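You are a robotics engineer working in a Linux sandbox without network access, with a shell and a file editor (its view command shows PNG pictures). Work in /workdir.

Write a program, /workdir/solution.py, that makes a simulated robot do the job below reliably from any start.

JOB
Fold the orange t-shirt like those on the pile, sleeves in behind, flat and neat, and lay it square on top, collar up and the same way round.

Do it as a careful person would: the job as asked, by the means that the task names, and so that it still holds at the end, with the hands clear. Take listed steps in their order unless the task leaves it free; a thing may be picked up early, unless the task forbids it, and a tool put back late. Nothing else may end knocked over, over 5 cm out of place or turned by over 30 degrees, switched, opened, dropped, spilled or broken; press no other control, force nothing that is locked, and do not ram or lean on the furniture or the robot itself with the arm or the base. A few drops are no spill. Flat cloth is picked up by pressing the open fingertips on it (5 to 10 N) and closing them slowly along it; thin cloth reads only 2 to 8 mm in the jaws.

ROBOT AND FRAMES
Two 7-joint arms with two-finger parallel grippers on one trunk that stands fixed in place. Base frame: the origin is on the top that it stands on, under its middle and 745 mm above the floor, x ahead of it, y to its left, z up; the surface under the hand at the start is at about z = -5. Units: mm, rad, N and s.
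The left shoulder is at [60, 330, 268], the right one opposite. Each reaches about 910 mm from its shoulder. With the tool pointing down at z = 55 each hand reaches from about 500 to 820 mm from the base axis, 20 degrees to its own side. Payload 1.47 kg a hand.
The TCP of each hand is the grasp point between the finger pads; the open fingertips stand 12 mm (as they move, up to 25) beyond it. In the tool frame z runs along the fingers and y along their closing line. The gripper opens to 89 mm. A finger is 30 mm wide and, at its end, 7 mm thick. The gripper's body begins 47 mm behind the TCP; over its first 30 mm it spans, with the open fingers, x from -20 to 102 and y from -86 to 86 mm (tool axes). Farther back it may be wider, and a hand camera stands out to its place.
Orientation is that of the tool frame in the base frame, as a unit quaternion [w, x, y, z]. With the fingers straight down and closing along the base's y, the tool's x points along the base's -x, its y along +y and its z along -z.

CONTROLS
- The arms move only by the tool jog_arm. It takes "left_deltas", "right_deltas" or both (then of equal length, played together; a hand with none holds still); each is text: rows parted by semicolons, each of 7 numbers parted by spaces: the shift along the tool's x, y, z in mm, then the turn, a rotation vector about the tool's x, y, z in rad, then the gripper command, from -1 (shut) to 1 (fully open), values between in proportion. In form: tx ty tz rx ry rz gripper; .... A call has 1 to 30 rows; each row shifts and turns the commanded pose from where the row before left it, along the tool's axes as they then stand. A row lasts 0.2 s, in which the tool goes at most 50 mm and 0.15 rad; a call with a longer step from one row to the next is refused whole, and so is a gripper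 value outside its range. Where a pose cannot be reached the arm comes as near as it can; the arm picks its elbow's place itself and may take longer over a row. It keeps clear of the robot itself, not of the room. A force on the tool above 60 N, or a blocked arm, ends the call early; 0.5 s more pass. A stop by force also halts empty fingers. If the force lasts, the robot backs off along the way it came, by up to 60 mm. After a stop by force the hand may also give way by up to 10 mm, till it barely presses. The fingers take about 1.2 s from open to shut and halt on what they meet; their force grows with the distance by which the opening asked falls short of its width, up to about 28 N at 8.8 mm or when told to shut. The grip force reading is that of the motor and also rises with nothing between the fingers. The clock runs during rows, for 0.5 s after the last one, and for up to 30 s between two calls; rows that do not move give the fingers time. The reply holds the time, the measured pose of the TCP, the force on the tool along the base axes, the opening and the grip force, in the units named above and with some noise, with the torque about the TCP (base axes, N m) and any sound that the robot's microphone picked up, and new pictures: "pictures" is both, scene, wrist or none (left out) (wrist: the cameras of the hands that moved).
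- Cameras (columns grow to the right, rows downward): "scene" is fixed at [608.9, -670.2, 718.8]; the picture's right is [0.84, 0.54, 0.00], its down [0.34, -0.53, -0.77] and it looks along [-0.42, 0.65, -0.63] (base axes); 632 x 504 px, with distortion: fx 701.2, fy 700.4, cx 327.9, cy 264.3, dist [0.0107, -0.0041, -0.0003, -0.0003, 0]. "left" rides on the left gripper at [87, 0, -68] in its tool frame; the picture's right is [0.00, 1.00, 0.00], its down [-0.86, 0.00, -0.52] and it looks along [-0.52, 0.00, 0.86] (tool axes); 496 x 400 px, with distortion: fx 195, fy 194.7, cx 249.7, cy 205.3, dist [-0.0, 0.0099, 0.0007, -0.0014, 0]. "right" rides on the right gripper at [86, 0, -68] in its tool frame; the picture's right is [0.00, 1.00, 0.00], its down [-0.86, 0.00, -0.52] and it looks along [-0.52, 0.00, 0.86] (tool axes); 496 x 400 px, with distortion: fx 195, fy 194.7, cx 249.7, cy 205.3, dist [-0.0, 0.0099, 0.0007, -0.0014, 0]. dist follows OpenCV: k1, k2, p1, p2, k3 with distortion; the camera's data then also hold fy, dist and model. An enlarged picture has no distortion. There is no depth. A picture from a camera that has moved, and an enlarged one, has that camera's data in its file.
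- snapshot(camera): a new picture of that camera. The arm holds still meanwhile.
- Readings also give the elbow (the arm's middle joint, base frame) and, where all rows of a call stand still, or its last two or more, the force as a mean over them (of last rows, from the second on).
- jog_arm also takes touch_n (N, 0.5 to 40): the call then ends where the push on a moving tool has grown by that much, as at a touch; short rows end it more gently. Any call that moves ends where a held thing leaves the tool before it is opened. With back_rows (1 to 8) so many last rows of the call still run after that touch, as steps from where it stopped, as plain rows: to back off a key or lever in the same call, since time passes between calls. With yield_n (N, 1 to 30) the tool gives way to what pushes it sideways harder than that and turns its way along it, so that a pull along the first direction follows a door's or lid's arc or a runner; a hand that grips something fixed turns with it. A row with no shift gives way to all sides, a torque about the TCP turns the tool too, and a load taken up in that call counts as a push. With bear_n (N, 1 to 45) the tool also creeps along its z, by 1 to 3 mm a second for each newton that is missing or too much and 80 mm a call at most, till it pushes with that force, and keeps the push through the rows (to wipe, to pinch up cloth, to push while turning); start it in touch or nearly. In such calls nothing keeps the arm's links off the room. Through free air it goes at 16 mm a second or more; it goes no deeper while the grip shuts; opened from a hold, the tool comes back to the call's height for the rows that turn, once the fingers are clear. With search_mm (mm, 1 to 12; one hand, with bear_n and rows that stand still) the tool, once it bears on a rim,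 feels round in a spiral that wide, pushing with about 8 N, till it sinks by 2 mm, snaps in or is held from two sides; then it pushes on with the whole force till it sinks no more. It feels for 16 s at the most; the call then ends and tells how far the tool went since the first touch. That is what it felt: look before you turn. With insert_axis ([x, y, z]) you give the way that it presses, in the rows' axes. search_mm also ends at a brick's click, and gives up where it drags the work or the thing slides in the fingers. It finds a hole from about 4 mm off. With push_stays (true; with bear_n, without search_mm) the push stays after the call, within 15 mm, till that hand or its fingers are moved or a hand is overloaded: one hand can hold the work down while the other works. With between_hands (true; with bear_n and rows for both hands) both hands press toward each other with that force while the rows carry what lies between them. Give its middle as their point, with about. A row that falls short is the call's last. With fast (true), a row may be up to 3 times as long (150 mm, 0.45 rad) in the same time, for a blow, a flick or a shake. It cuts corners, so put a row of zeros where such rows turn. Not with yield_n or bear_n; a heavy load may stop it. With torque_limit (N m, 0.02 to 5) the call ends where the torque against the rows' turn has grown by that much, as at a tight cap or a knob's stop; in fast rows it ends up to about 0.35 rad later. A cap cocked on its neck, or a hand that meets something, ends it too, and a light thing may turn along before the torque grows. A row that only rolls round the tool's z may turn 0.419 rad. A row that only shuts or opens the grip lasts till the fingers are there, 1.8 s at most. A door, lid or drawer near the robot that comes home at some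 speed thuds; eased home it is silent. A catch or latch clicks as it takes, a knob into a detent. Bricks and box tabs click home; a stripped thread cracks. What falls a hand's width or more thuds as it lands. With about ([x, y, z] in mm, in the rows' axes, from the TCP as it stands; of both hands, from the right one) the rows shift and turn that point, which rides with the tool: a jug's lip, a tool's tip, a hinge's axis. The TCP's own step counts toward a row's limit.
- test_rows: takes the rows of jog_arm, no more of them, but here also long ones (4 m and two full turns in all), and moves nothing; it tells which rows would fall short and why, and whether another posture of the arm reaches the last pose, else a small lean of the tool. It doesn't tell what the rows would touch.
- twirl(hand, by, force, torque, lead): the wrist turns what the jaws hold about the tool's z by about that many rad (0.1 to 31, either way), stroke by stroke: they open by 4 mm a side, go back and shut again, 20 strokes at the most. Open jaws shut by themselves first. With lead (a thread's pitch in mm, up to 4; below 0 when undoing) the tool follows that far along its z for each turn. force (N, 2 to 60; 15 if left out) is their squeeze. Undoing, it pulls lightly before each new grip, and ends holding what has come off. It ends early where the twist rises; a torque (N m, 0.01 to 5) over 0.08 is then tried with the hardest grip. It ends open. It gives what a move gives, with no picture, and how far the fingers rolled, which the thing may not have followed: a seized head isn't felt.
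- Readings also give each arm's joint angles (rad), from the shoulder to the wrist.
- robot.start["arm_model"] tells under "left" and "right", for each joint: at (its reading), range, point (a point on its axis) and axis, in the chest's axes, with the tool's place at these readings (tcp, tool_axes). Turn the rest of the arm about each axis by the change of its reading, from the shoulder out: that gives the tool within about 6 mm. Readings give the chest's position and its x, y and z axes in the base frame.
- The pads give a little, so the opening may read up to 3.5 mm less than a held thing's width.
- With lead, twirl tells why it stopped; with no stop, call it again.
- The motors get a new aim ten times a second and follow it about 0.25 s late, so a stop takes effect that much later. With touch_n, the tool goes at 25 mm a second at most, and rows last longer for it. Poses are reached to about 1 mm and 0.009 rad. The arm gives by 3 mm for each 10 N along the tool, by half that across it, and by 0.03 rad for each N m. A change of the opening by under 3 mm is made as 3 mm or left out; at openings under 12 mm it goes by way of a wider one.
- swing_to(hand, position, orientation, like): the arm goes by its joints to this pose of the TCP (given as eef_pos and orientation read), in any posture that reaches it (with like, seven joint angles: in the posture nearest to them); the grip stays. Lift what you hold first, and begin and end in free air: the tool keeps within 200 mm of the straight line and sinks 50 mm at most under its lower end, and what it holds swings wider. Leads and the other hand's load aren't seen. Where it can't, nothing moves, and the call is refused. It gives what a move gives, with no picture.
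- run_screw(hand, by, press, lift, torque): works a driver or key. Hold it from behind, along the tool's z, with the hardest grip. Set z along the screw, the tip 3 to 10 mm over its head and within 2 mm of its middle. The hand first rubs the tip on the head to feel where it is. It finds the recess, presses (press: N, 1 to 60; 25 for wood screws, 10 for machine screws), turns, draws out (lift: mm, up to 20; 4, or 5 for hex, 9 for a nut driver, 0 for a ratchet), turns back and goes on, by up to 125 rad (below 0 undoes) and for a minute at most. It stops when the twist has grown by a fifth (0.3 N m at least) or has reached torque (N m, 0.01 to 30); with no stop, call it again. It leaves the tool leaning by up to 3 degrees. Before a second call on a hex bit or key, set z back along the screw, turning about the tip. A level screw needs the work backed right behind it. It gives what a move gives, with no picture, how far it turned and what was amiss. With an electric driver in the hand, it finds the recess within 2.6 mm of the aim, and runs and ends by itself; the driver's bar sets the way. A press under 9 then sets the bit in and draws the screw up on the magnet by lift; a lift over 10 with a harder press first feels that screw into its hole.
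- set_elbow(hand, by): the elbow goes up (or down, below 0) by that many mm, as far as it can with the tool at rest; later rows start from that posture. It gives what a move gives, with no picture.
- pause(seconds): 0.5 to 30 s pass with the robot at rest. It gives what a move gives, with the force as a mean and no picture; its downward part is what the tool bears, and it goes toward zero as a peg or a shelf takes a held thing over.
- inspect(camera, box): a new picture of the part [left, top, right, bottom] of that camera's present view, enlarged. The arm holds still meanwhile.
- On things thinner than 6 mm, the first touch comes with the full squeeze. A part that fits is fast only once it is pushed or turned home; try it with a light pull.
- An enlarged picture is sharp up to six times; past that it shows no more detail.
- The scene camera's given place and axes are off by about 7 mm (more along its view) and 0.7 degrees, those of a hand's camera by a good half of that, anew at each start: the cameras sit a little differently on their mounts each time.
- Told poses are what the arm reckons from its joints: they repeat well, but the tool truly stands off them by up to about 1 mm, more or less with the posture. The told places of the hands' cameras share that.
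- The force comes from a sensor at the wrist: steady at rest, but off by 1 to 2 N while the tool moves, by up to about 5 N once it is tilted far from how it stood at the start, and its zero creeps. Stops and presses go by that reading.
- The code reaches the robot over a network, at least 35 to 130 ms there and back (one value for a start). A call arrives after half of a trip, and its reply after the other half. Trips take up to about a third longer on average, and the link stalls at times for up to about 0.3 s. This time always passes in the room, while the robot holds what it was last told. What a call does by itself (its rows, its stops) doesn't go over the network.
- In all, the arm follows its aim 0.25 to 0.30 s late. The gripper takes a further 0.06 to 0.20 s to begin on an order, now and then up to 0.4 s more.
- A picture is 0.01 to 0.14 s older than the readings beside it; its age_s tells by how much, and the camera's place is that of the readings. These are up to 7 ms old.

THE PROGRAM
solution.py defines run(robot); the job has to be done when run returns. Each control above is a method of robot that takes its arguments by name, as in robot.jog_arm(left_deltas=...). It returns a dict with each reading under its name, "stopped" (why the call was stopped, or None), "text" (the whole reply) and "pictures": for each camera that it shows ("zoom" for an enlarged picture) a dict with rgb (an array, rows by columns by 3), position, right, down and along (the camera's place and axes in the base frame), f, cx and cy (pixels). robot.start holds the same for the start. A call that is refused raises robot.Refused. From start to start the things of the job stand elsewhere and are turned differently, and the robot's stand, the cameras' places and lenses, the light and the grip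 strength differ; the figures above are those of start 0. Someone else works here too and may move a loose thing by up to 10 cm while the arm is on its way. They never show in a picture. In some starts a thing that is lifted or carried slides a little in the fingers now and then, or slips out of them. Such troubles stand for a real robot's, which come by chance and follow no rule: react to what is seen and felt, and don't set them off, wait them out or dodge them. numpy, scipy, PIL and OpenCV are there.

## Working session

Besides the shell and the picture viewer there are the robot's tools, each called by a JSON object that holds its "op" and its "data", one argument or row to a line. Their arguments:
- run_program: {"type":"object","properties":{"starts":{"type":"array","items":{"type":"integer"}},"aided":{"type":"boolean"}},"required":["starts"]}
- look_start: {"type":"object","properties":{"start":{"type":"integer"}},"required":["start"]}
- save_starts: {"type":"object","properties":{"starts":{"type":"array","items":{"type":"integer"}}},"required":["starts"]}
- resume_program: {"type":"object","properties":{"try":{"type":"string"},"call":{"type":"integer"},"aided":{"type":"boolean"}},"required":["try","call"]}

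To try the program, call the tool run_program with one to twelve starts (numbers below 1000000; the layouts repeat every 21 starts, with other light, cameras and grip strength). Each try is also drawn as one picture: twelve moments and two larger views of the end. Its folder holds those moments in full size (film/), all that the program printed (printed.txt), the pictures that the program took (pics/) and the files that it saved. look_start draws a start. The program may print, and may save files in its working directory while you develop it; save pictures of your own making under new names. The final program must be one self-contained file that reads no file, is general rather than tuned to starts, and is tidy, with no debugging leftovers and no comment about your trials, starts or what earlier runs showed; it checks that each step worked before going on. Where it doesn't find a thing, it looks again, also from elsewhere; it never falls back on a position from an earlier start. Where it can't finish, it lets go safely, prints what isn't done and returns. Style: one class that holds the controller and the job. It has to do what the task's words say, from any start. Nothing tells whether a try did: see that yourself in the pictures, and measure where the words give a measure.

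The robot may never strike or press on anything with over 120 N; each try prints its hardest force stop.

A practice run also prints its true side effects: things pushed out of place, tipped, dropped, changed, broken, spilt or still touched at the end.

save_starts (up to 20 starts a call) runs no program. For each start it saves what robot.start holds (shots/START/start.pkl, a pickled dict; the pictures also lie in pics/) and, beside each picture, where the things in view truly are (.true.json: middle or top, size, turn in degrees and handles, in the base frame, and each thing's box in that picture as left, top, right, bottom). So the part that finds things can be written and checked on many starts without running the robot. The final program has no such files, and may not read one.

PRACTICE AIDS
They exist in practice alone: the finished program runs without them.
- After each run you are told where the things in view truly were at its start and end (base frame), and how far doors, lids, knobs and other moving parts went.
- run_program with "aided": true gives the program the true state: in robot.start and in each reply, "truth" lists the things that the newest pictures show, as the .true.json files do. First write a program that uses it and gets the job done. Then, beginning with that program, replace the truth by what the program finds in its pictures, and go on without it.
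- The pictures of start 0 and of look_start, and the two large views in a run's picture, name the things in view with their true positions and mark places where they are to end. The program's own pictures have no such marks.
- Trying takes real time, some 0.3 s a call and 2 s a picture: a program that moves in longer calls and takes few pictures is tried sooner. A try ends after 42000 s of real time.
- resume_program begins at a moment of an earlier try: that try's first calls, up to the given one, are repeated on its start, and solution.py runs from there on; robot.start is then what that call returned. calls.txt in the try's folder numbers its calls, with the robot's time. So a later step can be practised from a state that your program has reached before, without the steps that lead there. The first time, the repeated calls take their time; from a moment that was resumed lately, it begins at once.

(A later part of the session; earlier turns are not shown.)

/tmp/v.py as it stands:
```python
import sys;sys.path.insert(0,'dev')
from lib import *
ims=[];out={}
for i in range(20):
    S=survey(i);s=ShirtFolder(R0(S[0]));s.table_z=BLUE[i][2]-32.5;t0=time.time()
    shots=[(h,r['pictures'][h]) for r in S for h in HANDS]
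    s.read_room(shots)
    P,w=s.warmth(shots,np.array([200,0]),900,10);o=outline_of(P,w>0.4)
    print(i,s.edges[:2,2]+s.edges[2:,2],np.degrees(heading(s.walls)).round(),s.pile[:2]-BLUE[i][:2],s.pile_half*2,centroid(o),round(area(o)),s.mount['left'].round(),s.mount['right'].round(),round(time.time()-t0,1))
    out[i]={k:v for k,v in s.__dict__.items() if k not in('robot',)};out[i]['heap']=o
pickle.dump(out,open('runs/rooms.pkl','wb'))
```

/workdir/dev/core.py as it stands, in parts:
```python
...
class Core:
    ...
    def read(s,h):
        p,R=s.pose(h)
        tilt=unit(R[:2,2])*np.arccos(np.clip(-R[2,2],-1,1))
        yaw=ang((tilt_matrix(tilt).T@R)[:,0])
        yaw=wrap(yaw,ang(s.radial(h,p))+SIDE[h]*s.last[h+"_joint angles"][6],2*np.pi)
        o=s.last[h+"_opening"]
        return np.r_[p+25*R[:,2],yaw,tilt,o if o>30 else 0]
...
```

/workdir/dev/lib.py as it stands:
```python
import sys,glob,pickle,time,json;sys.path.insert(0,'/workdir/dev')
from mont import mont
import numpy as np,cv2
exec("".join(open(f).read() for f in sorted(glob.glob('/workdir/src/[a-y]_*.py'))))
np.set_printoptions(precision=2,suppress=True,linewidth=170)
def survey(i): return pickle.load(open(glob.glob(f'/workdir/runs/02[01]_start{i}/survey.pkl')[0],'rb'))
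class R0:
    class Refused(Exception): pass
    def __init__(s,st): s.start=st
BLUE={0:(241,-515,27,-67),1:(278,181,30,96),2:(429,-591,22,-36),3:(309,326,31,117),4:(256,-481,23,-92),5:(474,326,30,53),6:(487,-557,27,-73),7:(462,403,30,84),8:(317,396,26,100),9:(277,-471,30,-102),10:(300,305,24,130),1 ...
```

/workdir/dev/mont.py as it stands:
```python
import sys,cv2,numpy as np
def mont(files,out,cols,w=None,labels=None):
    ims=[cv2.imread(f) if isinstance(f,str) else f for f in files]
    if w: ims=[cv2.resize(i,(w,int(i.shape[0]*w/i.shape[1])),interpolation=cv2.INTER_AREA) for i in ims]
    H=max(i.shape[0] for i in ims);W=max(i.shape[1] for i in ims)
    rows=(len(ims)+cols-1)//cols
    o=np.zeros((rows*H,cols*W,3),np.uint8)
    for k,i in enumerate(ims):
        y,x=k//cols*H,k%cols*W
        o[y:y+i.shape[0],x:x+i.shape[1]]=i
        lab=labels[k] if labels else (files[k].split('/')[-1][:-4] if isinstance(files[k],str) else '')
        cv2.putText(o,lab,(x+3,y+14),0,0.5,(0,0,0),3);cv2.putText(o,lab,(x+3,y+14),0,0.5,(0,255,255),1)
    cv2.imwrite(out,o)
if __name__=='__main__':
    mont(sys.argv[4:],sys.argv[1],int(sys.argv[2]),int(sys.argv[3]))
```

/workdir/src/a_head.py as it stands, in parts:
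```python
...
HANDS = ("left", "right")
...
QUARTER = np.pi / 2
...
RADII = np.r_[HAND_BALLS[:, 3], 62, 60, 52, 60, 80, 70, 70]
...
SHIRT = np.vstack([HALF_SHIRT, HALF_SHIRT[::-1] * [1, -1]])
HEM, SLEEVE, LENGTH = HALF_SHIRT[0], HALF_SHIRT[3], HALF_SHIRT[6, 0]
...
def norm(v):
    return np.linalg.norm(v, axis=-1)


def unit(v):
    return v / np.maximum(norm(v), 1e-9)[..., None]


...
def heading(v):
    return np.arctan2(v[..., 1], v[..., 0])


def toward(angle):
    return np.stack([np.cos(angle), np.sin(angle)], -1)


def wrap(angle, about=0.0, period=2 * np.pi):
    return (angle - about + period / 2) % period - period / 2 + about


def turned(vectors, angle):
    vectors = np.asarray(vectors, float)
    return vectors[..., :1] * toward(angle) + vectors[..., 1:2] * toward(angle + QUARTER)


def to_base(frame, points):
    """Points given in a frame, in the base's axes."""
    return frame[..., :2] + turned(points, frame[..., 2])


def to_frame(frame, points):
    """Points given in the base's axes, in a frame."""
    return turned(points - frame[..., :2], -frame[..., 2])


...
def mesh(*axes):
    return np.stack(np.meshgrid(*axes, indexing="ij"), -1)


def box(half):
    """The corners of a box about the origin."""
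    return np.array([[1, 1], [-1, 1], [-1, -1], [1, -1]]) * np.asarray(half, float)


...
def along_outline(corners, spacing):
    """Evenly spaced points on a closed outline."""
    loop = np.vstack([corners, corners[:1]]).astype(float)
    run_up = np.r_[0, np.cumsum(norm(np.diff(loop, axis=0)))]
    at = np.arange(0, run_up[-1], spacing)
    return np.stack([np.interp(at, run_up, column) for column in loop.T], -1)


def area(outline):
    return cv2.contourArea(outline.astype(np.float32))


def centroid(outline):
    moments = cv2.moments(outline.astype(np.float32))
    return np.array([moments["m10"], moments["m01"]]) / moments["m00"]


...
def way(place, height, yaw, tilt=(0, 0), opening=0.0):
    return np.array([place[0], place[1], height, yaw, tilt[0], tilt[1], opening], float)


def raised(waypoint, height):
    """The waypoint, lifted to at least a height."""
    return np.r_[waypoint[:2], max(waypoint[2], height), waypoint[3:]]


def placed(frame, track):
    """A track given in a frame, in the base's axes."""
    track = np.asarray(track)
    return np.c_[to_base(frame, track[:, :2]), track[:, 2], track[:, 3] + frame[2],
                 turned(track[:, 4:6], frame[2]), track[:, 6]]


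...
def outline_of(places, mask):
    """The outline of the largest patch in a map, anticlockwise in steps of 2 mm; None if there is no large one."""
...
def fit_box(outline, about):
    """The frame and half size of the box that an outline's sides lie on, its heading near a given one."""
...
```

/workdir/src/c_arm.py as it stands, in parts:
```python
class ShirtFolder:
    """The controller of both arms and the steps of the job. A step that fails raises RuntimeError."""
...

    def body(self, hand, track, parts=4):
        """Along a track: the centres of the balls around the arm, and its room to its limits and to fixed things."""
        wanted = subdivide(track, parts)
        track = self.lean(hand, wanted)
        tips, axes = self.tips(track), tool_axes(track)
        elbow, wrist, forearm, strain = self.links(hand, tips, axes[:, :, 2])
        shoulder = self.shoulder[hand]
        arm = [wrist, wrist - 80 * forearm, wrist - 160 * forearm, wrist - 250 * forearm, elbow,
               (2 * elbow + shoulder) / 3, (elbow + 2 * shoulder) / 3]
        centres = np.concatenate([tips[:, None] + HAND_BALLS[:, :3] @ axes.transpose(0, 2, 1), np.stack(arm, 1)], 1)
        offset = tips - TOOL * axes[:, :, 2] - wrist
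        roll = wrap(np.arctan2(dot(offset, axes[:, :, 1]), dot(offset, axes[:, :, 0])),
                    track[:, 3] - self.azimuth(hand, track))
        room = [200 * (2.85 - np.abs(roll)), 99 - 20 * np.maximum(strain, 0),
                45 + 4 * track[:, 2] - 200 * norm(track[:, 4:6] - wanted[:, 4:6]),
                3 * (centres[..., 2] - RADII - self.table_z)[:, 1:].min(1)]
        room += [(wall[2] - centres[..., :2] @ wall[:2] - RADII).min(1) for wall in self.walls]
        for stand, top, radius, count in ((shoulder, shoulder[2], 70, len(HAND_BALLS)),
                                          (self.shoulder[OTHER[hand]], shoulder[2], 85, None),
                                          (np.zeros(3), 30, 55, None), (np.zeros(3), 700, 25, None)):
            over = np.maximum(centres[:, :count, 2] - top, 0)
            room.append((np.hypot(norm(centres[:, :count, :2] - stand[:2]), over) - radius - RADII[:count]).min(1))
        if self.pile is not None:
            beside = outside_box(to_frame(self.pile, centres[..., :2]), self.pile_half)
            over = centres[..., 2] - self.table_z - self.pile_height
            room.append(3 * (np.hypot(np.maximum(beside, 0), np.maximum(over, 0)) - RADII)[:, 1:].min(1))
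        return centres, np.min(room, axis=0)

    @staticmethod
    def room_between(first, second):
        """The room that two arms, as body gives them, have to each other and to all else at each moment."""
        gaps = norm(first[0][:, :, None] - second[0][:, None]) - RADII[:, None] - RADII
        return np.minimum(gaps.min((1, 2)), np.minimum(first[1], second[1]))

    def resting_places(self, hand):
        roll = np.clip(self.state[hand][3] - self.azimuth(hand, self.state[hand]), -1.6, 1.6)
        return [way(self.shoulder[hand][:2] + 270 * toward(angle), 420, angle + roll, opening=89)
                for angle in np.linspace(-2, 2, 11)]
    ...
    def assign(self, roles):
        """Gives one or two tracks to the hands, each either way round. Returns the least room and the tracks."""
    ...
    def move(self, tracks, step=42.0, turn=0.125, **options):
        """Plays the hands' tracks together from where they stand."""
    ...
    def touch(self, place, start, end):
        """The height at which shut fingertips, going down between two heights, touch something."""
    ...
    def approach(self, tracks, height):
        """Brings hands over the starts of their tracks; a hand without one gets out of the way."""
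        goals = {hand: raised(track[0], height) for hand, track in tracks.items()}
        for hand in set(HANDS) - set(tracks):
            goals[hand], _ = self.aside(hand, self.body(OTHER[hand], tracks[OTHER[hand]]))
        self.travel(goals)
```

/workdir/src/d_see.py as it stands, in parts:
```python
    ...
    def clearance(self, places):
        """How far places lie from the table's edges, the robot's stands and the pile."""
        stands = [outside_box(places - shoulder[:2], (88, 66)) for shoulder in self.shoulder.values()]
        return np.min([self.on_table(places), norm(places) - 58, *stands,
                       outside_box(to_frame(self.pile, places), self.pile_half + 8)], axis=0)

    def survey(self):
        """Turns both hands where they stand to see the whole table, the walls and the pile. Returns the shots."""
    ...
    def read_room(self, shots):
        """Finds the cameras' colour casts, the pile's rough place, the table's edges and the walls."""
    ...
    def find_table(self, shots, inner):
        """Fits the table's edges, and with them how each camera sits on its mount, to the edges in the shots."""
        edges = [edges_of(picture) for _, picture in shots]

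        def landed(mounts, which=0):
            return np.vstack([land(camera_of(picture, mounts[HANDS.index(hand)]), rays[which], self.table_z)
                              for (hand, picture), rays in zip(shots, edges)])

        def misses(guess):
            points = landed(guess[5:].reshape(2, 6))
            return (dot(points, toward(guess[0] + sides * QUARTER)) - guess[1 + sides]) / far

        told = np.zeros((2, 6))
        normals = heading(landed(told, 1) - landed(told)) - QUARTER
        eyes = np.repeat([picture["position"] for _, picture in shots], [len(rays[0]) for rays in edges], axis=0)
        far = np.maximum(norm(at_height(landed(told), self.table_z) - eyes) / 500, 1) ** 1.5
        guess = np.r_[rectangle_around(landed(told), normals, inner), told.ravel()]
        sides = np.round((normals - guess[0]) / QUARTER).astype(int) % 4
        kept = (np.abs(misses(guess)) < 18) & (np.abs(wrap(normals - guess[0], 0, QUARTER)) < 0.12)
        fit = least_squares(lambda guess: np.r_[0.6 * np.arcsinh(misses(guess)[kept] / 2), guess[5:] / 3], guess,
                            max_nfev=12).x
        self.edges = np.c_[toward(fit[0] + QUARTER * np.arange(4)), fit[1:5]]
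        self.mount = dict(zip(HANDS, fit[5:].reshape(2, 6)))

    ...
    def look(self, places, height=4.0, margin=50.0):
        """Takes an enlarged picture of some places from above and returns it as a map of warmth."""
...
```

View /workdir/dev/m.png

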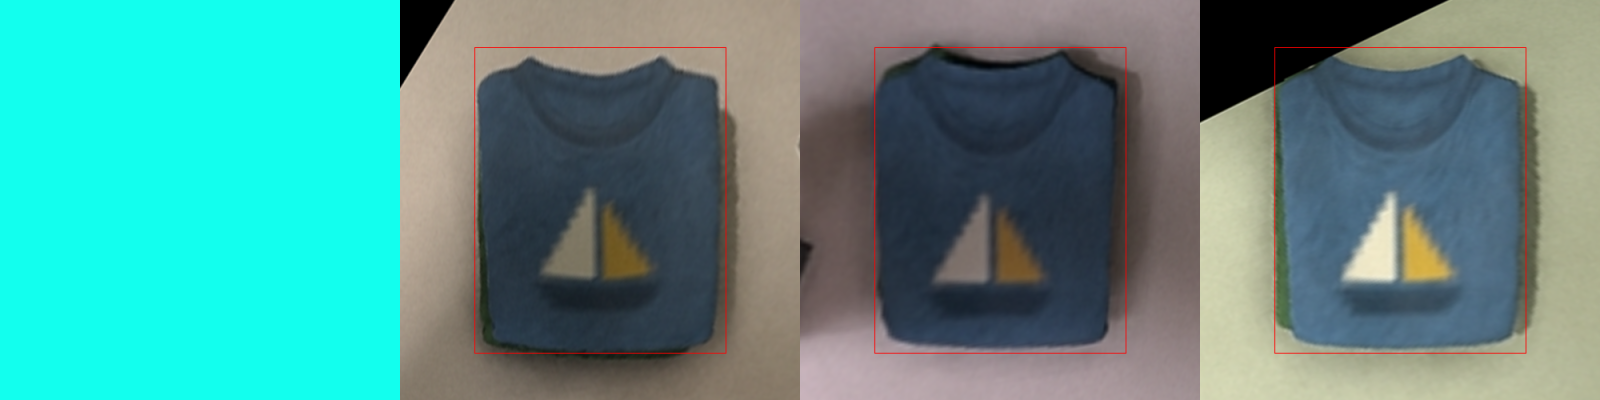

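```bash
cd /workdir && python3 - <<'E'
s=open('src/d_see.py').read()
s=s.replace('''        fit = least_squares(lambda guess: np.r_[0.6 * np.arcsinh(misses(guess)[kept] / 2), guess[5:] / 3], guess,
                            max_nfev=12).x
''','''        doubt = np.r_[0.1, [30] * 4, [3] * 12]
        fit = least_squares(lambda trial: np.r_[0.6 * np.arcsinh(misses(trial)[kept] / 2), (trial - guess) / doubt],
                            guess, max_nfev=12).x
''')
open('src/d_see.py','w').write(s)
E
cat > src/b_cloth.py <<'E'
# -------------------------------------------------------------------- the shirt's outline

def corners_of(outline, least=0.8):
    """The indices of an outline's outward corners."""
    bend = wrap(heading(np.roll(outline, -15, 0) - outline) - heading(outline - np.roll(outline, 15, 0)))
    sharpest = np.max([np.roll(bend, shift) for shift in range(-15, 16)], 0)
    return np.flatnonzero((bend == sharpest) & (bend > least))


def outermost(points, direction):
    return points[np.argmax(points @ np.asarray(direction, float))]


def find_hem(outline):
    """The frame of a hem that lies free, heading into the shirt, and its left and right corner; else None."""
    found = []
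    for first, second in itertools.permutations(corners_of(outline), 2):
        edge = np.roll(outline, -first, 0)[:(second - first) % len(outline) + 1]
        frame = np.r_[(edge[0] + edge[-1]) / 2, heading(edge[-1] - edge[0]) + QUARTER]
        sides = np.array([outline[first - 55] - edge[0], outline[(second + 55) % len(outline)] - edge[-1]])
        faults = np.r_[abs(norm(edge[-1] - edge[0]) - 2 * HEM[1] + 12) / 35, abs(len(edge) - HEM[1]) / 25,
                       np.abs(to_frame(frame, edge)[:, 0]).max() / 35, np.abs(wrap(heading(sides) - frame[2])) / 0.6]
        if faults.max() < 1:
            found.append((faults.sum(), frame, edge[[0, -1]]))
    if not found:
        return None
    _, frame, ends = min(found, key=lambda option: option[0])
    return frame, np.array([outermost(outline[norm(outline - end) < 25], turned((-1, side), frame[2]))
                            for end, side in zip(ends, (1, -1))])


def fit_outline(shape, outline, frame):
    """The frame near a given one that lays a shape on an outline, and the widest gap left between the two."""
    shape, near = along_outline(shape, 4), cKDTree(outline)
    frame = least_squares(lambda trial: near.query(to_base(trial, shape))[0], frame, loss="cauchy", f_scale=6,
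                          x_scale=(1, 1, 0.005), max_nfev=40).x
    shape = to_base(frame, shape)
    return frame, max(near.query(shape)[0].max(), cKDTree(shape).query(outline)[0].max())


# -------------------------------------------------------------------- the hands' tracks

def pinch(place, yaw, opening):
    return [way(place, 3, yaw, opening=opening), way(place, 9, yaw)]


def release(waypoint, onward, opening=26):
    """Opens the fingers a little, brushes the cloth out of them and leaves upward."""
    return [waypoint + way(share * np.asarray(onward), rise, 0, opening=opening)
            for share, rise in ((0, 0), (1, 6), (1, 70))]


def trail(place, yaw, lane):
    """Lifts the shirt by one spot and trails it out along a lane, so that its far end comes first."""
    turn = wrap(0, yaw - lane[2], np.pi)
    lay = [way((along, 0), height, turn) for along, height in ((140, 500), (40, 420), (260, 130), (400, 55), (450, 14))]
    return [np.vstack([*pinch(place, yaw, 32), way(place, 200, yaw), placed(lane, lay + release(lay[-1], (20, 0), 32))])]


def hang_by_ends(ends, site):
    """Lifts the shirt by both ends, the left one first, and lays it down again, the hem at the site's origin."""
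    yaw, half = heading(ends[0] - ends[1]), 0.48 * norm(ends[0] - ends[1])
    turn = wrap(QUARTER, yaw - site[2])
    tracks = []
    for end, side in zip(ends, (1, -1)):
        lay = [way((along, side * half), height, turn) for along, height in ((-20, 400), (-50, 350), (190, 50), (290, 14))]
        tracks.append(np.vstack([*pinch(end, yaw, 32), way(end, 150, yaw),
                                 placed(site, lay + release(lay[-1], (0, 0), 40))]))
    return tracks


def lay_by_hem(site, half=145.0):
    """Lays down the shirt that hangs from its hem, collar first."""
    lay = [[way((LENGTH + 25, across), 420, QUARTER), way((130, across), 75, QUARTER),
            way((10, across), 14, QUARTER, (0.5, 0))] for across in (half, -half)]
    return [placed(site, [way((LENGTH - 50, track[0][1]), 460, QUARTER), *track, *release(track[-1], (-15, 0))])
            for track in lay]


def hang_by_hem(hem, corners, site, flip):
    """Peels the shirt off the table by its hem and lays it down at a site, on its other face with flip."""
    spots = corners + turned([(2, -14), (2, 14)], hem[2])
    yaw = hem[2] + QUARTER
    tracks = []
    for spot, lay in zip(spots, lay_by_hem(site, norm(spots[0] - spots[1]) / 2 - 1)[::-1 if flip else 1]):
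        lay[:, 3] = yaw + wrap(site[2] - hem[2] + flip * np.pi)
        tracks.append(np.vstack([*pinch(spot, yaw, 30), way(spot + 200 * toward(hem[2]), 455, yaw), lay]))
    return tracks


def fold_over(place, end, yaw, opening, height, tilt):
    """Takes the cloth's edge at a place and carries it over in an arch."""
    onward, span = unit(end - place), norm(end - place)
    arch = [way(place + (end - place) * (1 - np.cos(np.pi * share)) / 2,
                8 + (height - 8) * share + 0.36 * span * np.sin(np.pi * share), yaw, -tilt * share * onward)
            for share in np.arange(1, 7) / 6]
    return np.array(pinch(place, yaw, opening) + arch + release(arch[-1], 22 * onward, 24))


def fold_side(shirt, corner, sleeve, crease):
    """Folds a side of the flat shirt in by its hem corner and its sleeve, given in the shirt's frame."""
    side = np.sign(crease)
    spots = [corner + (14, -2 * side), sleeve + (-4, -5 * side)]
    return [placed(shirt, fold_over(spot, spot * (1, -1) + (0, 2 * crease + 10 * side), 0, 30, 14, 0.55))
            for spot in spots]


def fold_down(shirt, shoulders):
    """Folds the collar half over the hem half by the shoulders, given in the shirt's frame."""
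    return [placed(shirt, fold_over(spot - (4, 0), np.array([12, spot[1]]), QUARTER, 40, 22, 0.4)
                   + way((0, 0), 0, 0, (0, -0.15 * np.sign(spot[1])))) for spot in shoulders]


E
cat > src/e_job.py <<'E'
    # ---------------------------------------------------------------- planning

    def site(self, footprint, pairs, jobs, wanted):
        """The frame, heading about as wanted, where a footprint lies freely and the arms have room for their jobs.

        The footprint and the pairs of places that the hands must reach together are given in that frame.
        """
        frames = mesh(np.arange(0, 680, 20.0), np.arange(-520, 521, 20.0), np.arange(-15, 16) * 0.2).reshape(-1, 1, 3)
        merit = -8 * np.abs(frames[:, 0, 2])
        frames = frames + (0, 0, wanted)
        merit -= 0.02 * norm(to_base(frames[:, 0], footprint.mean(0)) - (380, 0))
        bound = np.full(len(frames), 25.0)
        for pair in pairs:
            spots = to_base(frames, pair)
            left, right = (280 - np.abs(norm(spots - self.shoulder[hand][:2]) - 450) for hand in HANDS)
            reach = np.maximum(np.minimum(left[:, 0], right[:, 1]), np.minimum(left[:, 1], right[:, 0]))
            to_walls = np.min(self.walls[:, 2] - spots @ self.walls[:, :2].T, axis=(1, 2), initial=1e3)
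            bound = np.min([bound, reach, to_walls - 75, norm(spots).min(1) - 100], axis=0)
        likely = np.argsort(-np.minimum(bound, 0))[:15000]
        frames, merit, bound = frames[likely], merit[likely], bound[likely]
        merit += np.minimum(self.clearance(to_base(frames, along_outline(footprint, 30))).min(1), 30)
        found = []
        while len(found) < 40 and (not found or max(found)[0] < (merit + bound).max() - 3):
            best = np.argmax(merit + bound)
            room = min(25, *(self.assign(roles)[0] for roles in jobs(frames[best, 0])))
            found.append((merit[best] + room, best))
            shift = norm(to_base(frames, np.vstack(pairs)) - to_base(frames[best], np.vstack(pairs))).max(1)
            bound = np.minimum(bound, max(room, -40) + 0.4 * shift)
        return frames[max(found)[1], 0]

    def folding_jobs(self, shirt):
        half = self.pile_half[1]
        return [*(fold_side(shirt, HEM * (1, side), SLEEVE * (1, side), side * half) for side in (1, -1)),
                fold_down(shirt, np.array([(418, 70), (418, -70)]))]

    def plan_sites(self):
        """Where the shirt is to lie for folding, and where it is to lie face up before that."""
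        hem, collar = (np.array([(along, 145), (along, -145)]) for along in (0, LENGTH))
        sides = [np.array([HEM, SLEEVE]) * (1, side) for side in (1, -1)]
        face_down = self.site(SHIRT, [hem, collar, *sides],
                              lambda frame: [lay_by_hem(frame), *self.folding_jobs(frame)], 0)
        ends = np.array([(290, 205), (290, -205)])
        face_up = self.site(np.array([(-30, 170), (270, 190), (270, -190), (-30, -170)]), [hem - (30, 0), ends],
                            lambda frame: [hang_by_ends(to_base(frame, ends), frame),
                                           hang_by_hem(frame, to_base(frame, hem * 1.1 - (30, 0)), face_down, True)],
                            face_down[2] + np.pi)
        return face_up, face_down

    def slide_track(self, packet, half):
        """The track that drags the folded shirt by one of its closed edges to the pile and up onto it."""
        share = np.linspace(0, 1, 9)[:, None]
        blend = np.hstack([(1 - share) ** 3, 3 * share * (1 - share) ** 2, 3 * share ** 2 * (1 - share), share ** 3])
        least = wrap(self.pile[2] - packet[2])
        options = []
        for edge, turn, pull, push, gap in itertools.product(
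                QUARTER * np.arange(1, 4), (least, least - np.sign(least) * 2 * np.pi), (0, 80, 200), (0, 80, 200),
                (25, 60)):
            out = toward(edge)
            depth = abs(half @ out)
            foot = to_base(self.pile, -out * (depth + abs(self.pile_half @ out) + gap))
            frames = np.c_[blend @ [packet[:2], to_base(packet, pull * out), foot - turned(push * out, self.pile[2]), foot],
                           packet[2] + turn * share]
            grips = to_base(frames, (depth - 20) * out)
            steps = turned(np.diff(grips, axis=0), -(frames[1:, 2] + frames[:-1, 2]) / 2 - edge)
            clear = self.clearance(to_base(frames[1:, None], along_outline(box(half), 40))).min()
            merit = (2 * min(clear, 15) + 2 * np.minimum(steps[:, 0], 0).sum() - 0.1 * np.abs(steps[:, 1]).sum()
                     - 0.03 * norm(steps).sum() - 10 * abs(turn))
            options.append((merit, edge, depth, frames, grips))
        found = []
        for merit, edge, depth, frames, grips in sorted(options, key=lambda option: -option[0]):
            if found and max(option[0] for option in found) > merit:
                break
            out, top = toward(edge), self.pile_height
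            climb = [way(along * out, top + height, edge + QUARTER, -tilt * out) for along, height, tilt in (
                (-abs(self.pile_half @ out) - 20, 45, 0.3), (-30, 35, 0.3), (depth - 24, 16, 0.4))]
            track = np.vstack([way(to_base(packet, (depth - 6) * out), 6, packet[2] + edge + QUARTER, opening=56),
                               [way(grip, 20, frame[2] + edge + QUARTER) for grip, frame in zip(grips, frames)],
                               placed(np.r_[self.pile[:2], frames[-1, 2]], climb + release(climb[-1], 15 * out, 44))])
            found.append((merit + 4 * min(self.assign([track])[0] - 15, 0), track))
        return max(found, key=lambda option: option[0])[1]

    # ---------------------------------------------------------------- handling cloth

    def take_hold(self, roles):
        """Pinches the cloth where the tracks begin. Returns the rest of each hand's track."""
        room, tracks = self.assign(roles)
        if room < 0:
            raise RuntimeError("the arms have no room for the next step")
        self.approach(tracks, 100)
        empty = list(tracks)
        for wider in (0, 14):
            spots = {hand: tracks[hand][0] + way((0, 0), 0, 0, opening=wider) for hand in empty}
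            self.move({hand: [raised(spot, 25), spot] for hand, spot in spots.items()})
            self.move({hand: [spot] * 4 + [np.r_[spot[:6], 0]] for hand, spot in spots.items()}, bear_n=7)
            empty = [hand for hand in tracks if self.reading[hand + "_opening"] < 1]
            if not empty:
                return {hand: track[1:] for hand, track in tracks.items()}
            self.move({hand: [raised(self.state[hand], 25)] for hand in empty})
        raise RuntimeError("the fingers did not catch the cloth")

    def let_go(self):
        """Lowers what the hands hold, opens them and lifts them clear."""
        holding = [hand for hand in HANDS if 1 < self.reading[hand + "_opening"] < 30 and self.state[hand][2] > 120]
        for hands, height, opening in ((holding, 120, 0), (HANDS, None, 50), (HANDS, 150, 50)):
            goals = {hand: self.state[hand].copy() for hand in hands}
            for goal in goals.values():
                goal[2], goal[6] = (max(goal[2], height or 0) if opening else height), opening
            try:
                if goals:
                    self.move({hand: [goal] for hand, goal in goals.items()})
            except RuntimeError as trouble:
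                print(f"While letting go: {trouble}")

    # ---------------------------------------------------------------- the job

    def see_shirt(self, places, height=4.0):
        """Looks where the shirt should be, and on until all of it shows. Returns its outline and its print's area."""
        for _ in range(4):
            cells, warmth = self.look(places, height)
            outline = outline_of(cells, warmth > 0.45)
            if outline is None:
                raise RuntimeError("the orange shirt is not where it was expected")
            hull = cv2.convexHull(places.astype(np.float32))
            if min(cv2.pointPolygonTest(hull, point, True) for point in outline[::5]) > -35:
                break
            places = outline + 20 * unit(outline - centroid(outline))
        self.shirt = outline
        inside = cv2.fillPoly(np.zeros(warmth.shape, np.uint8),
                              [((outline - cells[0, 0]) / (cells[1, 1] - cells[0, 0]))[:, ::-1].astype(np.int32)], 1)
        inside = cv2.erode(inside, np.ones((9, 9), np.uint8)) > 0
        return outline, np.mean(warmth[inside] < 0.2) * area(outline)

    def see_pile(self):
        """Measures the pile's top shirt; its frame heads toward the collar."""
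        for _ in range(3):
            places, warmth = self.look(to_base(self.pile, box(self.pile_half + 25)), self.pile_height - 10)
            outline = outline_of(places, warmth < -0.3)
            if outline is None:
                raise RuntimeError("the pile is not where it was expected")
            pile, half = fit_box(outline, 0)
            shifted = norm(pile[:2] - self.pile[:2])
            pile, half = fit_box(outline, pile[2] + QUARTER * np.argmax(half))
            points = to_frame(pile, outline)
            ends = points[np.abs(points[:, 1]) < 0.7 * half[1], 0]
            neckline_ahead = np.ptp(ends[ends > 0]) > np.ptp(ends[ends < 0])
            self.pile, self.pile_half = pile + (0, 0, 0 if neckline_ahead else np.pi), half + 3
            if shifted < 30:
                return

    def trail_out(self, outline, face_up):
        """Draws the heap out by its most jutting tip. Returns its two ends, the one that was held first."""
        middle = centroid(outline)
        tip = outline[np.argmax(norm(outline - middle))]
        inward = heading(middle - tip)
        spot = tip + 12 * toward(inward)
        yaw = max((inward + turn for turn in (0, 0.7, -0.7, QUARTER)),
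                  key=lambda yaw: min(self.assign([np.array(pinch(spot, yaw, 32))])[0], 25))
        ends = np.array([(440, 0), (10, 0)])
        lane = self.site(np.array([(-20, 0), (40, 100), (300, 70), (480, 0), (300, -70), (40, -100)]), [ends],
                         lambda frame: [trail(spot, yaw, frame), hang_by_ends(to_base(frame, ends), face_up)],
                         face_up[2] + QUARTER)
        self.move(self.take_hold(trail(spot, yaw, lane)))
        outline, _ = self.see_shirt(to_base(lane, box((250, 140)) + (230, 0)))
        held = outermost(outline, toward(lane[2]))
        ends = np.array([held, outline[np.argmax(norm(outline - held))]])
        return np.array([end + 12 * unit(outline[norm(outline - end) < 40].mean(0) - end) for end in ends])

    def lay_by_ends(self, ends, site):
        self.move(self.take_hold(hang_by_ends(ends, site)))
        return self.see_shirt(to_base(site, [(-40, 200), (330, 260), (330, -260), (-40, -200)]))

    def shake_out(self, hem, corners, site, flip):
        """Lifts the shirt by its hem, shakes the sleeves down and lays it out at a site."""
        tracks = self.take_hold(hang_by_hem(hem, corners, site, flip))
        self.move({hand: track[:3] for hand, track in tracks.items()})
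        self.move({hand: [raised(track[2], 530), track[2]] * 3 for hand, track in tracks.items()},
                  step=130, turn=0.38, fast=True)
        self.move({hand: track[3:] for hand, track in tracks.items()})
        return self.see_shirt(to_base(site, SHIRT))

    def spread(self):
        """Brings the shirt to lie flat on its face. Returns its frame."""
        face_up, face_down = self.plan_sites()
        outline, _ = self.see_shirt(self.shirt, 8)
        outline, _ = self.lay_by_ends(self.trail_out(outline, face_up), face_up)
        hem = find_hem(outline)
        if hem is None:
            raise RuntimeError("the hem does not lie free")
        outline, printed = self.shake_out(*hem, face_down, True)
        shirt, gap = fit_outline(SHIRT, outline, face_down)
        if gap > 40 or printed > 300:
            raise RuntimeError("the shirt does not lie flat on its face")
        return shirt

    def fold_sides(self, shirt):
        shape = along_outline(SHIRT, 4)
        for side in (1, -1):
            points = to_frame(shirt, self.shirt)
            self.move(self.take_hold(fold_side(shirt, outermost(points, (-1, side)), outermost(points, (0.3, side)),
                                               side * self.pile_half[1])), step=35)
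            shape = shape[side * shape[:, 1] < self.pile_half[1]]
            outline, _ = self.see_shirt(to_base(shirt, shape), 8)
            shirt, gap = fit_outline(shape, outline, shirt)
            if gap > 40:
                raise RuntimeError("a side did not fold in")
        return shirt

    def fold_in_half(self, shirt):
        points = to_frame(shirt, self.shirt)
        shoulders = np.array([(points[np.abs(points[:, 1] - across) < 3, 0].max(), across) for across in (70, -70)])
        self.move(self.take_hold(fold_down(shirt, shoulders)), step=40)
        outline, printed = self.see_shirt(to_base(shirt, box(self.pile_half) + (90, 0)), 14)
        return fit_box(outline, shirt[2] + np.pi)

    def stack(self, packet, half):
        self.see_pile()
        self.move(self.take_hold([self.slide_track(packet, half)]), step=30)
        outline, printed = self.see_shirt(to_base(self.pile, box(self.pile_half)), self.pile_height + 10)

    def get_ready(self):
        """Finds the table, the pile and the shirt, and feels the heights of the first two."""
        shots = self.survey()
        places, warmth = self.warmth(shots, np.array([200, 0]), 900, 10)
        self.shirt = outline_of(places, warmth > 0.4)
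        if self.shirt is None:
            raise RuntimeError("no orange shirt is in sight")
        places = places[::8, ::8].reshape(-1, 2)
        free = np.minimum(self.clearance(places), norm(places - centroid(self.shirt)) - np.ptp(self.shirt, axis=0).max() / 2)
        level = self.touch(places[np.argmax(np.minimum(free, 110) - 0.1 * norm(places - (400, 0)))], 30, -25)
        self.table_z += level
        self.state = {hand: state - way((0, 0), level, 0) for hand, state in self.state.items()}
        self.read_room(shots)
        self.pile_height = self.touch(self.pile[:2], 90, 5)
        self.see_pile()

    def do_job(self):
        self.get_ready()
        self.stack(*self.fold_in_half(self.fold_sides(self.spread())))
E
cat > dev/plan.py <<'E'
import sys;sys.path.insert(0,'/workdir/dev')
from lib import *
def room(i):
    s=ShirtFolder.__new__(ShirtFolder);s.__dict__.update(pickle.load(open('/workdir/runs/rooms.pkl','rb'))[i])
    s.pile=np.r_[BLUE[i][:2],np.radians(BLUE[i][3]+90)];s.pile_half=np.array([110,90.]);return s
def canvas(s):
    im=np.full((330,420,3),255,np.uint8)
    def px(p): p=np.asarray(p);return np.c_[(800-p[:,1])/4,(900-p[:,0])/4].astype(np.int32)
    P=mesh(900-4*np.arange(330.),800-4*np.arange(420.));im[s.clearance(P)<0]=190
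    im[(s.walls[:,2]-P@s.walls[:,:2].T).min(-1)<0]=(90,140,90)
    def draw(p,c,closed=True): cv2.polylines(im,[px(p)],closed,c,1,cv2.LINE_AA)
    draw(to_base(s.pile,[(0,0),(110,0)]),(255,0,0))
    return im,draw
if __name__=='__main__':
  ims=[];L=list(map(int,sys.argv[1:])) or range(20)
  for i in L:
    s=room(i);t0=time.time()
    up,down=s.plan_sites();im,draw=canvas(s)
    draw(to_base(down,SHIRT),(0,120,255));draw(to_base(up,[(0,160),(290,220),(290,-220),(0,-160)]),(200,0,200));draw(s.heap,(0,0,0))
    R=[]
    class Stop(Exception):pass
    def th(roles): r,t=s.assign(roles);R.extend([round(r),list(t)[0]]);draw(roles[0],(0,0,255),False);raise Stop
    s.take_hold=th
    try:s.trail_out(s.heap,up)
    except Stop:pass
    pk=np.r_[to_base(down,(90,0)),down[2]+np.pi];tr=s.slide_track(pk,np.array([110,90.]));draw(tr,(0,160,0),False)
    ends=np.array([(290, 205), (290, -205)])
    print(i,'clear',round(s.clearance(to_base(down,along_outline(SHIRT,10))).min()),[round(s.assign(j)[0]) for j in [lay_by_hem(down),*s.folding_jobs(down)]],'up',[round(s.assign(j)[0]) for j in (hang_by_ends(to_base(up,ends),up),hang_by_hem(up,to_base(up,[(0,159),(0,-159)]),down,True))],R,'slide',round(s.assign([tr])[0]),round(time.time()-t0,1))
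    ims.append(im)
  mont(ims,'/workdir/dev/m.png',5,labels=list(map(str,L)))
E
python3 /tmp/v.py | tail -5; OMP_NUM_THREADS=1 python3 dev/plan.py
```

```text
15 [ 756.33 1175.08] [ 44. -46.] [-1.51 -2.42] [173.25 209.72] [ 108.34 -153.76] 32876 [ 1. -1.  1. -2. -2.  7.] [ 4. -5. -0.  1.  1.  5.] 1.4
16 [1361.79  759.12] [-92.  -2.] [9.39 3.33] [209.03 169.04] [ 169.56 -134.56] 33641 [0. 5. 1. 2. 2. 4.] [-1. -2.  1.  3.  1. -7.] 1.3
17 [ 756.58 1355.1 ] [ 11. -79.] [-0.13  2.54] [208.4  171.28] [275.16 -84.57] 33513 [ 2.  1.  3. -1.  5. -3.] [ 0. -0.  3. -0.  1.  5.] 1.3
18 [1360.35  758.  ] [-99.  -9.] [4.13 2.42] [215.87 175.99] [284.88 269.99] 33749 [ 1. -2.  4.  0.  1.  6.] [ 0. -3. -1. -2. -5. -7.] 1.4
19 [1364.2  760.5] [ 84. 174.] [ 5.96 -1.73] [202.75 178.39] [ 224.6  -180.25] 34558 [-4.  1.  1. -5.  1. -7.] [ 0.  1.  4.  1. -0.  6.] 1.3
0 clear 68 [5, 5, 26, 9] up [6, 5] [26, 'left'] slide 10 6.8
1 clear -5 [-16, -14, -27, -17] up [9, -17] [24, 'right'] slide 39 5.4
2 clear 27 [-9, -3, -25, -18] up [-7, -10] [23, 'left'] slide 69 6.4
3 clear 30 [-34, -29, -34, -52] up [15, -35] [16, 'right'] slide 21 6.4
4 clear 59 [10, 36, 9, 16] up [27, 10] [25, 'left'] slide 66 5.8
5 clear 26 [-49, -31, -17, -59] up [-22, -52] [31, 'right'] slide 6 6.9
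6 clear 48 [-13, 10, -2, -31] up [-1, -13] [51, 'right'] slide 69 6.5
7 clear 24 [8, -30, 16, -16] up [-8, 9] [49, 'left'] slide 52 7.0
8 clear 22 [-28, -26, 1, -51] up [-8, -18] [57, 'left'] slide 36 6.6
9 clear 71 [11, 7, 36, 13] up [22, 12] [23, 'left'] slide 69 5.5
10 clear 35 [-32, -25, 14, -19] up [-36, -32] [34, 'left'] slide 40 6.4
11 clear 24 [8, -30, 16, -17] up [-8, 9] [5, 'right'] slide -21 6.7
12 clear 14 [-22, -33, -13, -51] up [24, -6] [57, 'right'] slide 24 5.6
13 clear 33 [5, -12, 16, 0] up [23, 6] [57, 'left'] slide -20 5.4
14 clear 26 [-46, -31, -22, -59] up [22, -47] [-8, 'left'] slide 5 6.4
15 clear 24 [-60, -28, -32, -68] up [-9, -60] [20, 'right'] slide 4 6.4
16 clear 82 [11, 16, 16, 6] up [20, 11] [21, 'left'] slide 55 6.0
17 clear 30 [-7, 16, -2, 6] up [33, -7] [50, 'right'] slide 69 5.5
18 clear 30 [-26, 10, -8, 0] up [49, -32] [57, 'left'] slide -19 4.2
19 clear 4 [-23, -32, -23, -31] up [9, -24] [36, 'right'] slide 24 5.7
```

View /workdir/dev/m.png

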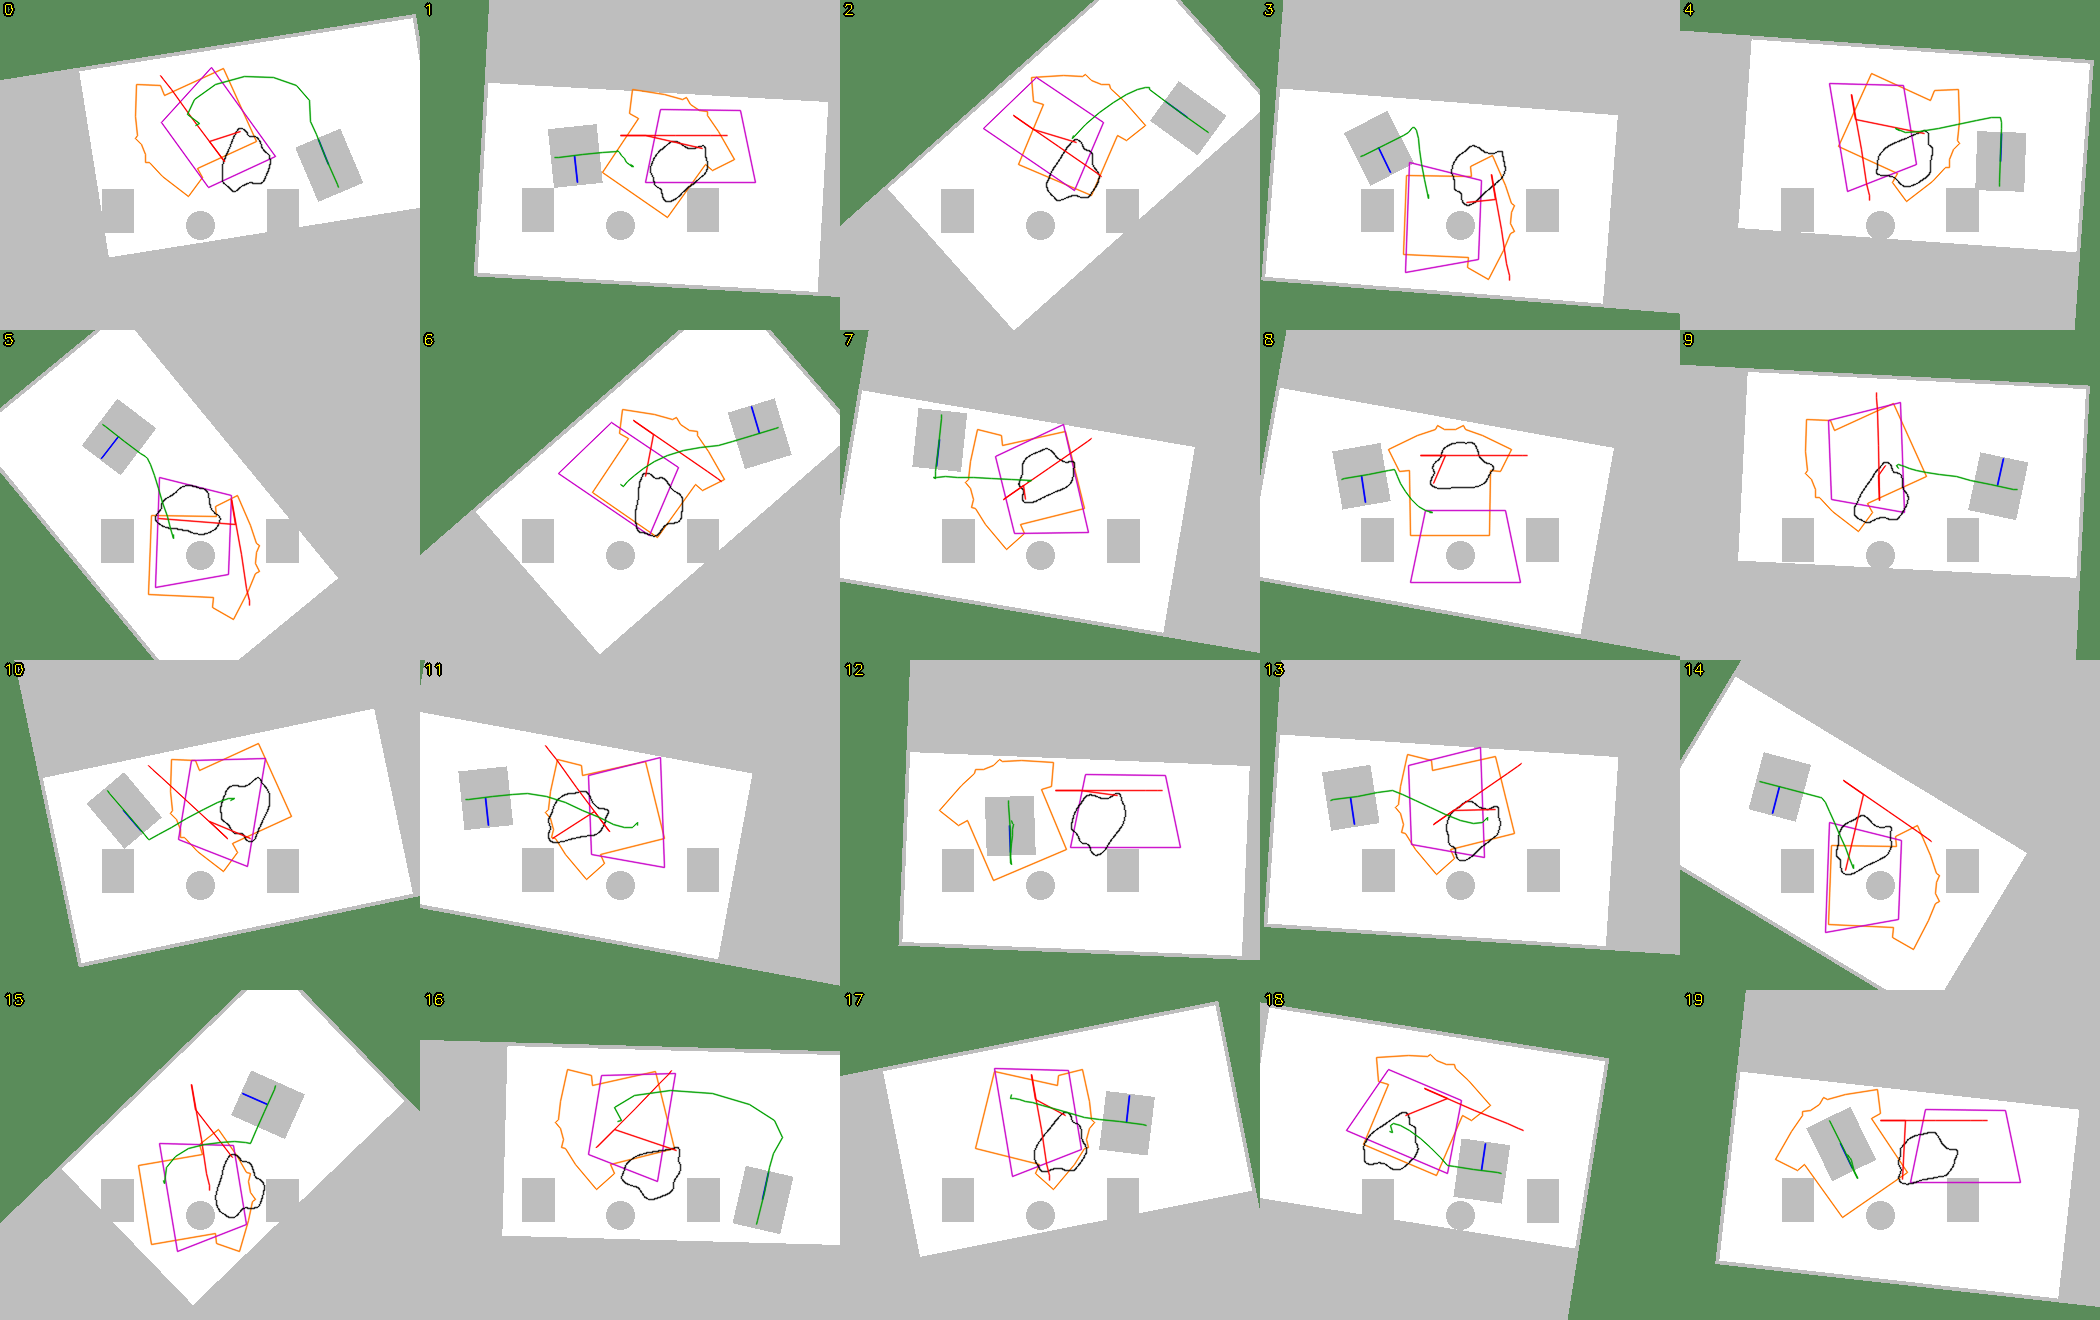

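```bash
cd /workdir && cat > dev/why.py <<'E'
import sys;sys.path.insert(0,'/workdir/dev')
from plan import *
import textwrap,re
src=open('/workdir/src/c_arm.py').read()
b=textwrap.dedent(src[src.index("    def body("):src.index("    @staticmethod\n    def room_between")]).replace("np.min(room, axis=0)","np.array(room)").replace("def body","def body_terms")
exec(b)
def why(s,roles):
    r,tr=s.assign(roles);N=['roll','strain','lean','table']+['wall']*len(s.walls)+['own','other','polebase','pole','pile'];o=[];B=[]
    for h,t in tr.items():
        c,R=body_terms(s,h,t);B.append(c)
        o+=[(R[k].min(),f"{h[0]}:{N[k]}@{R[k].argmin()/4}") for k in range(len(R))]
    if len(B)==2:
        g=norm(B[0][:,:,None]-B[1][:,None])-RADII[:,None]-RADII;k=np.unravel_index(g.argmin(),g.shape);o.append((g.min(),f"arms{k[1]}-{k[2]}@{k[0]/4}"))
    return " ".join(f"{n}={v:.0f}" for v,n in sorted(o)[:3])
if __name__=='__main__':
  for i,F in((8,(165,0,0)),(8,(120,-60,-.2)),(4,(165,0,0)),(4,(560,0,np.pi)),(8,(370,-200,1.57)),(3,(110,-100,-.6))):
    s=room(i);F=np.array(F,float);print(i,F)
    for j in [lay_by_hem(F),*s.folding_jobs(F)]:print('   ',why(s,j))
E
OMP_NUM_THREADS=1 python3 dev/why.py; python3 dev/mont.py dev/m.png 3 632 shots/12/pics/000_scene.png shots/15/pics/000_scene.png shots/3/pics/000_scene.png 2>&1 | tail -1; ls shots/12/pics
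```

```text
8 [165.   0.   0.]
    arms9-9@5.0=-16 l:pole@5.0=14 r:pole@5.0=14
    r:lean@7.0=16 arms9-14@8.5=19 r:pole@0.0=53
    l:lean@7.0=16 arms9-14@8.5=19 l:pole@0.0=53
    arms5-5@5.25=-51 l:pole@9.0=7 r:pole@9.0=7
8 [120.  -60.   -0.2]
    r:pole@4.25=-33 l:pole@5.25=-19 r:lean@3.0=-7
    l:other@9.0=5 l:pole@9.0=10 arms9-16@10.0=24
    l:other@0.0=-43 l:pole@0.0=1 arms9-16@1.0=21
    arms5-5@4.0=-51 r:pole@7.0=-25 l:pole@9.0=-22
4 [165.   0.   0.]
    arms9-9@5.0=-16 l:pole@5.0=14 r:pole@5.0=14
    r:lean@7.0=16 arms9-14@8.5=19 r:pole@0.0=53
    l:lean@7.0=16 arms9-14@8.5=20 l:pole@0.0=53
    arms5-5@5.25=-51 l:pole@9.0=7 r:pole@9.0=7
4 [560.     0.     3.14]
    r:wall@5.0=-39 l:wall@5.0=-19 l:pole@1.0=62
    arms15-9@2.0=21 l:lean@7.0=36 l:other@0.0=46
    arms15-9@2.0=21 r:lean@7.0=36 r:other@0.0=46
    r:wall@9.0=-16 arms4-5@0.0=-1 l:wall@9.0=-0
8 [ 370.   -200.      1.57]
    l:wall@1.0=-14 arms10-16@5.75=-7 l:other@5.0=14
    l:lean@0.0=-8 r:lean@0.0=9 l:polebase@0.0=61
    r:lean@7.0=16 l:lean@7.0=36 l:strain@0.0=99
    arms9-11@5.25=-2 l:lean@0.0=24 l:pole@9.0=54
3 [ 110.  -100.    -0.6]
    r:pole@2.75=-22 r:own@2.25=-7 arms7-9@2.25=-3
    l:other@9.0=-26 l:pole@9.0=-26 arms9-16@10.0=-16
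    l:other@0.0=-49 l:pole@0.0=-41 arms9-16@1.5=-3
    r:pole@6.75=-19 arms2-5@6.75=-16 l:pole@9.25=9
000_left.json
000_left.png
000_left.true.json
000_right.json
000_right.png
000_right.true.json
000_scene.json
000_scene.png
000_scene.true.json
```

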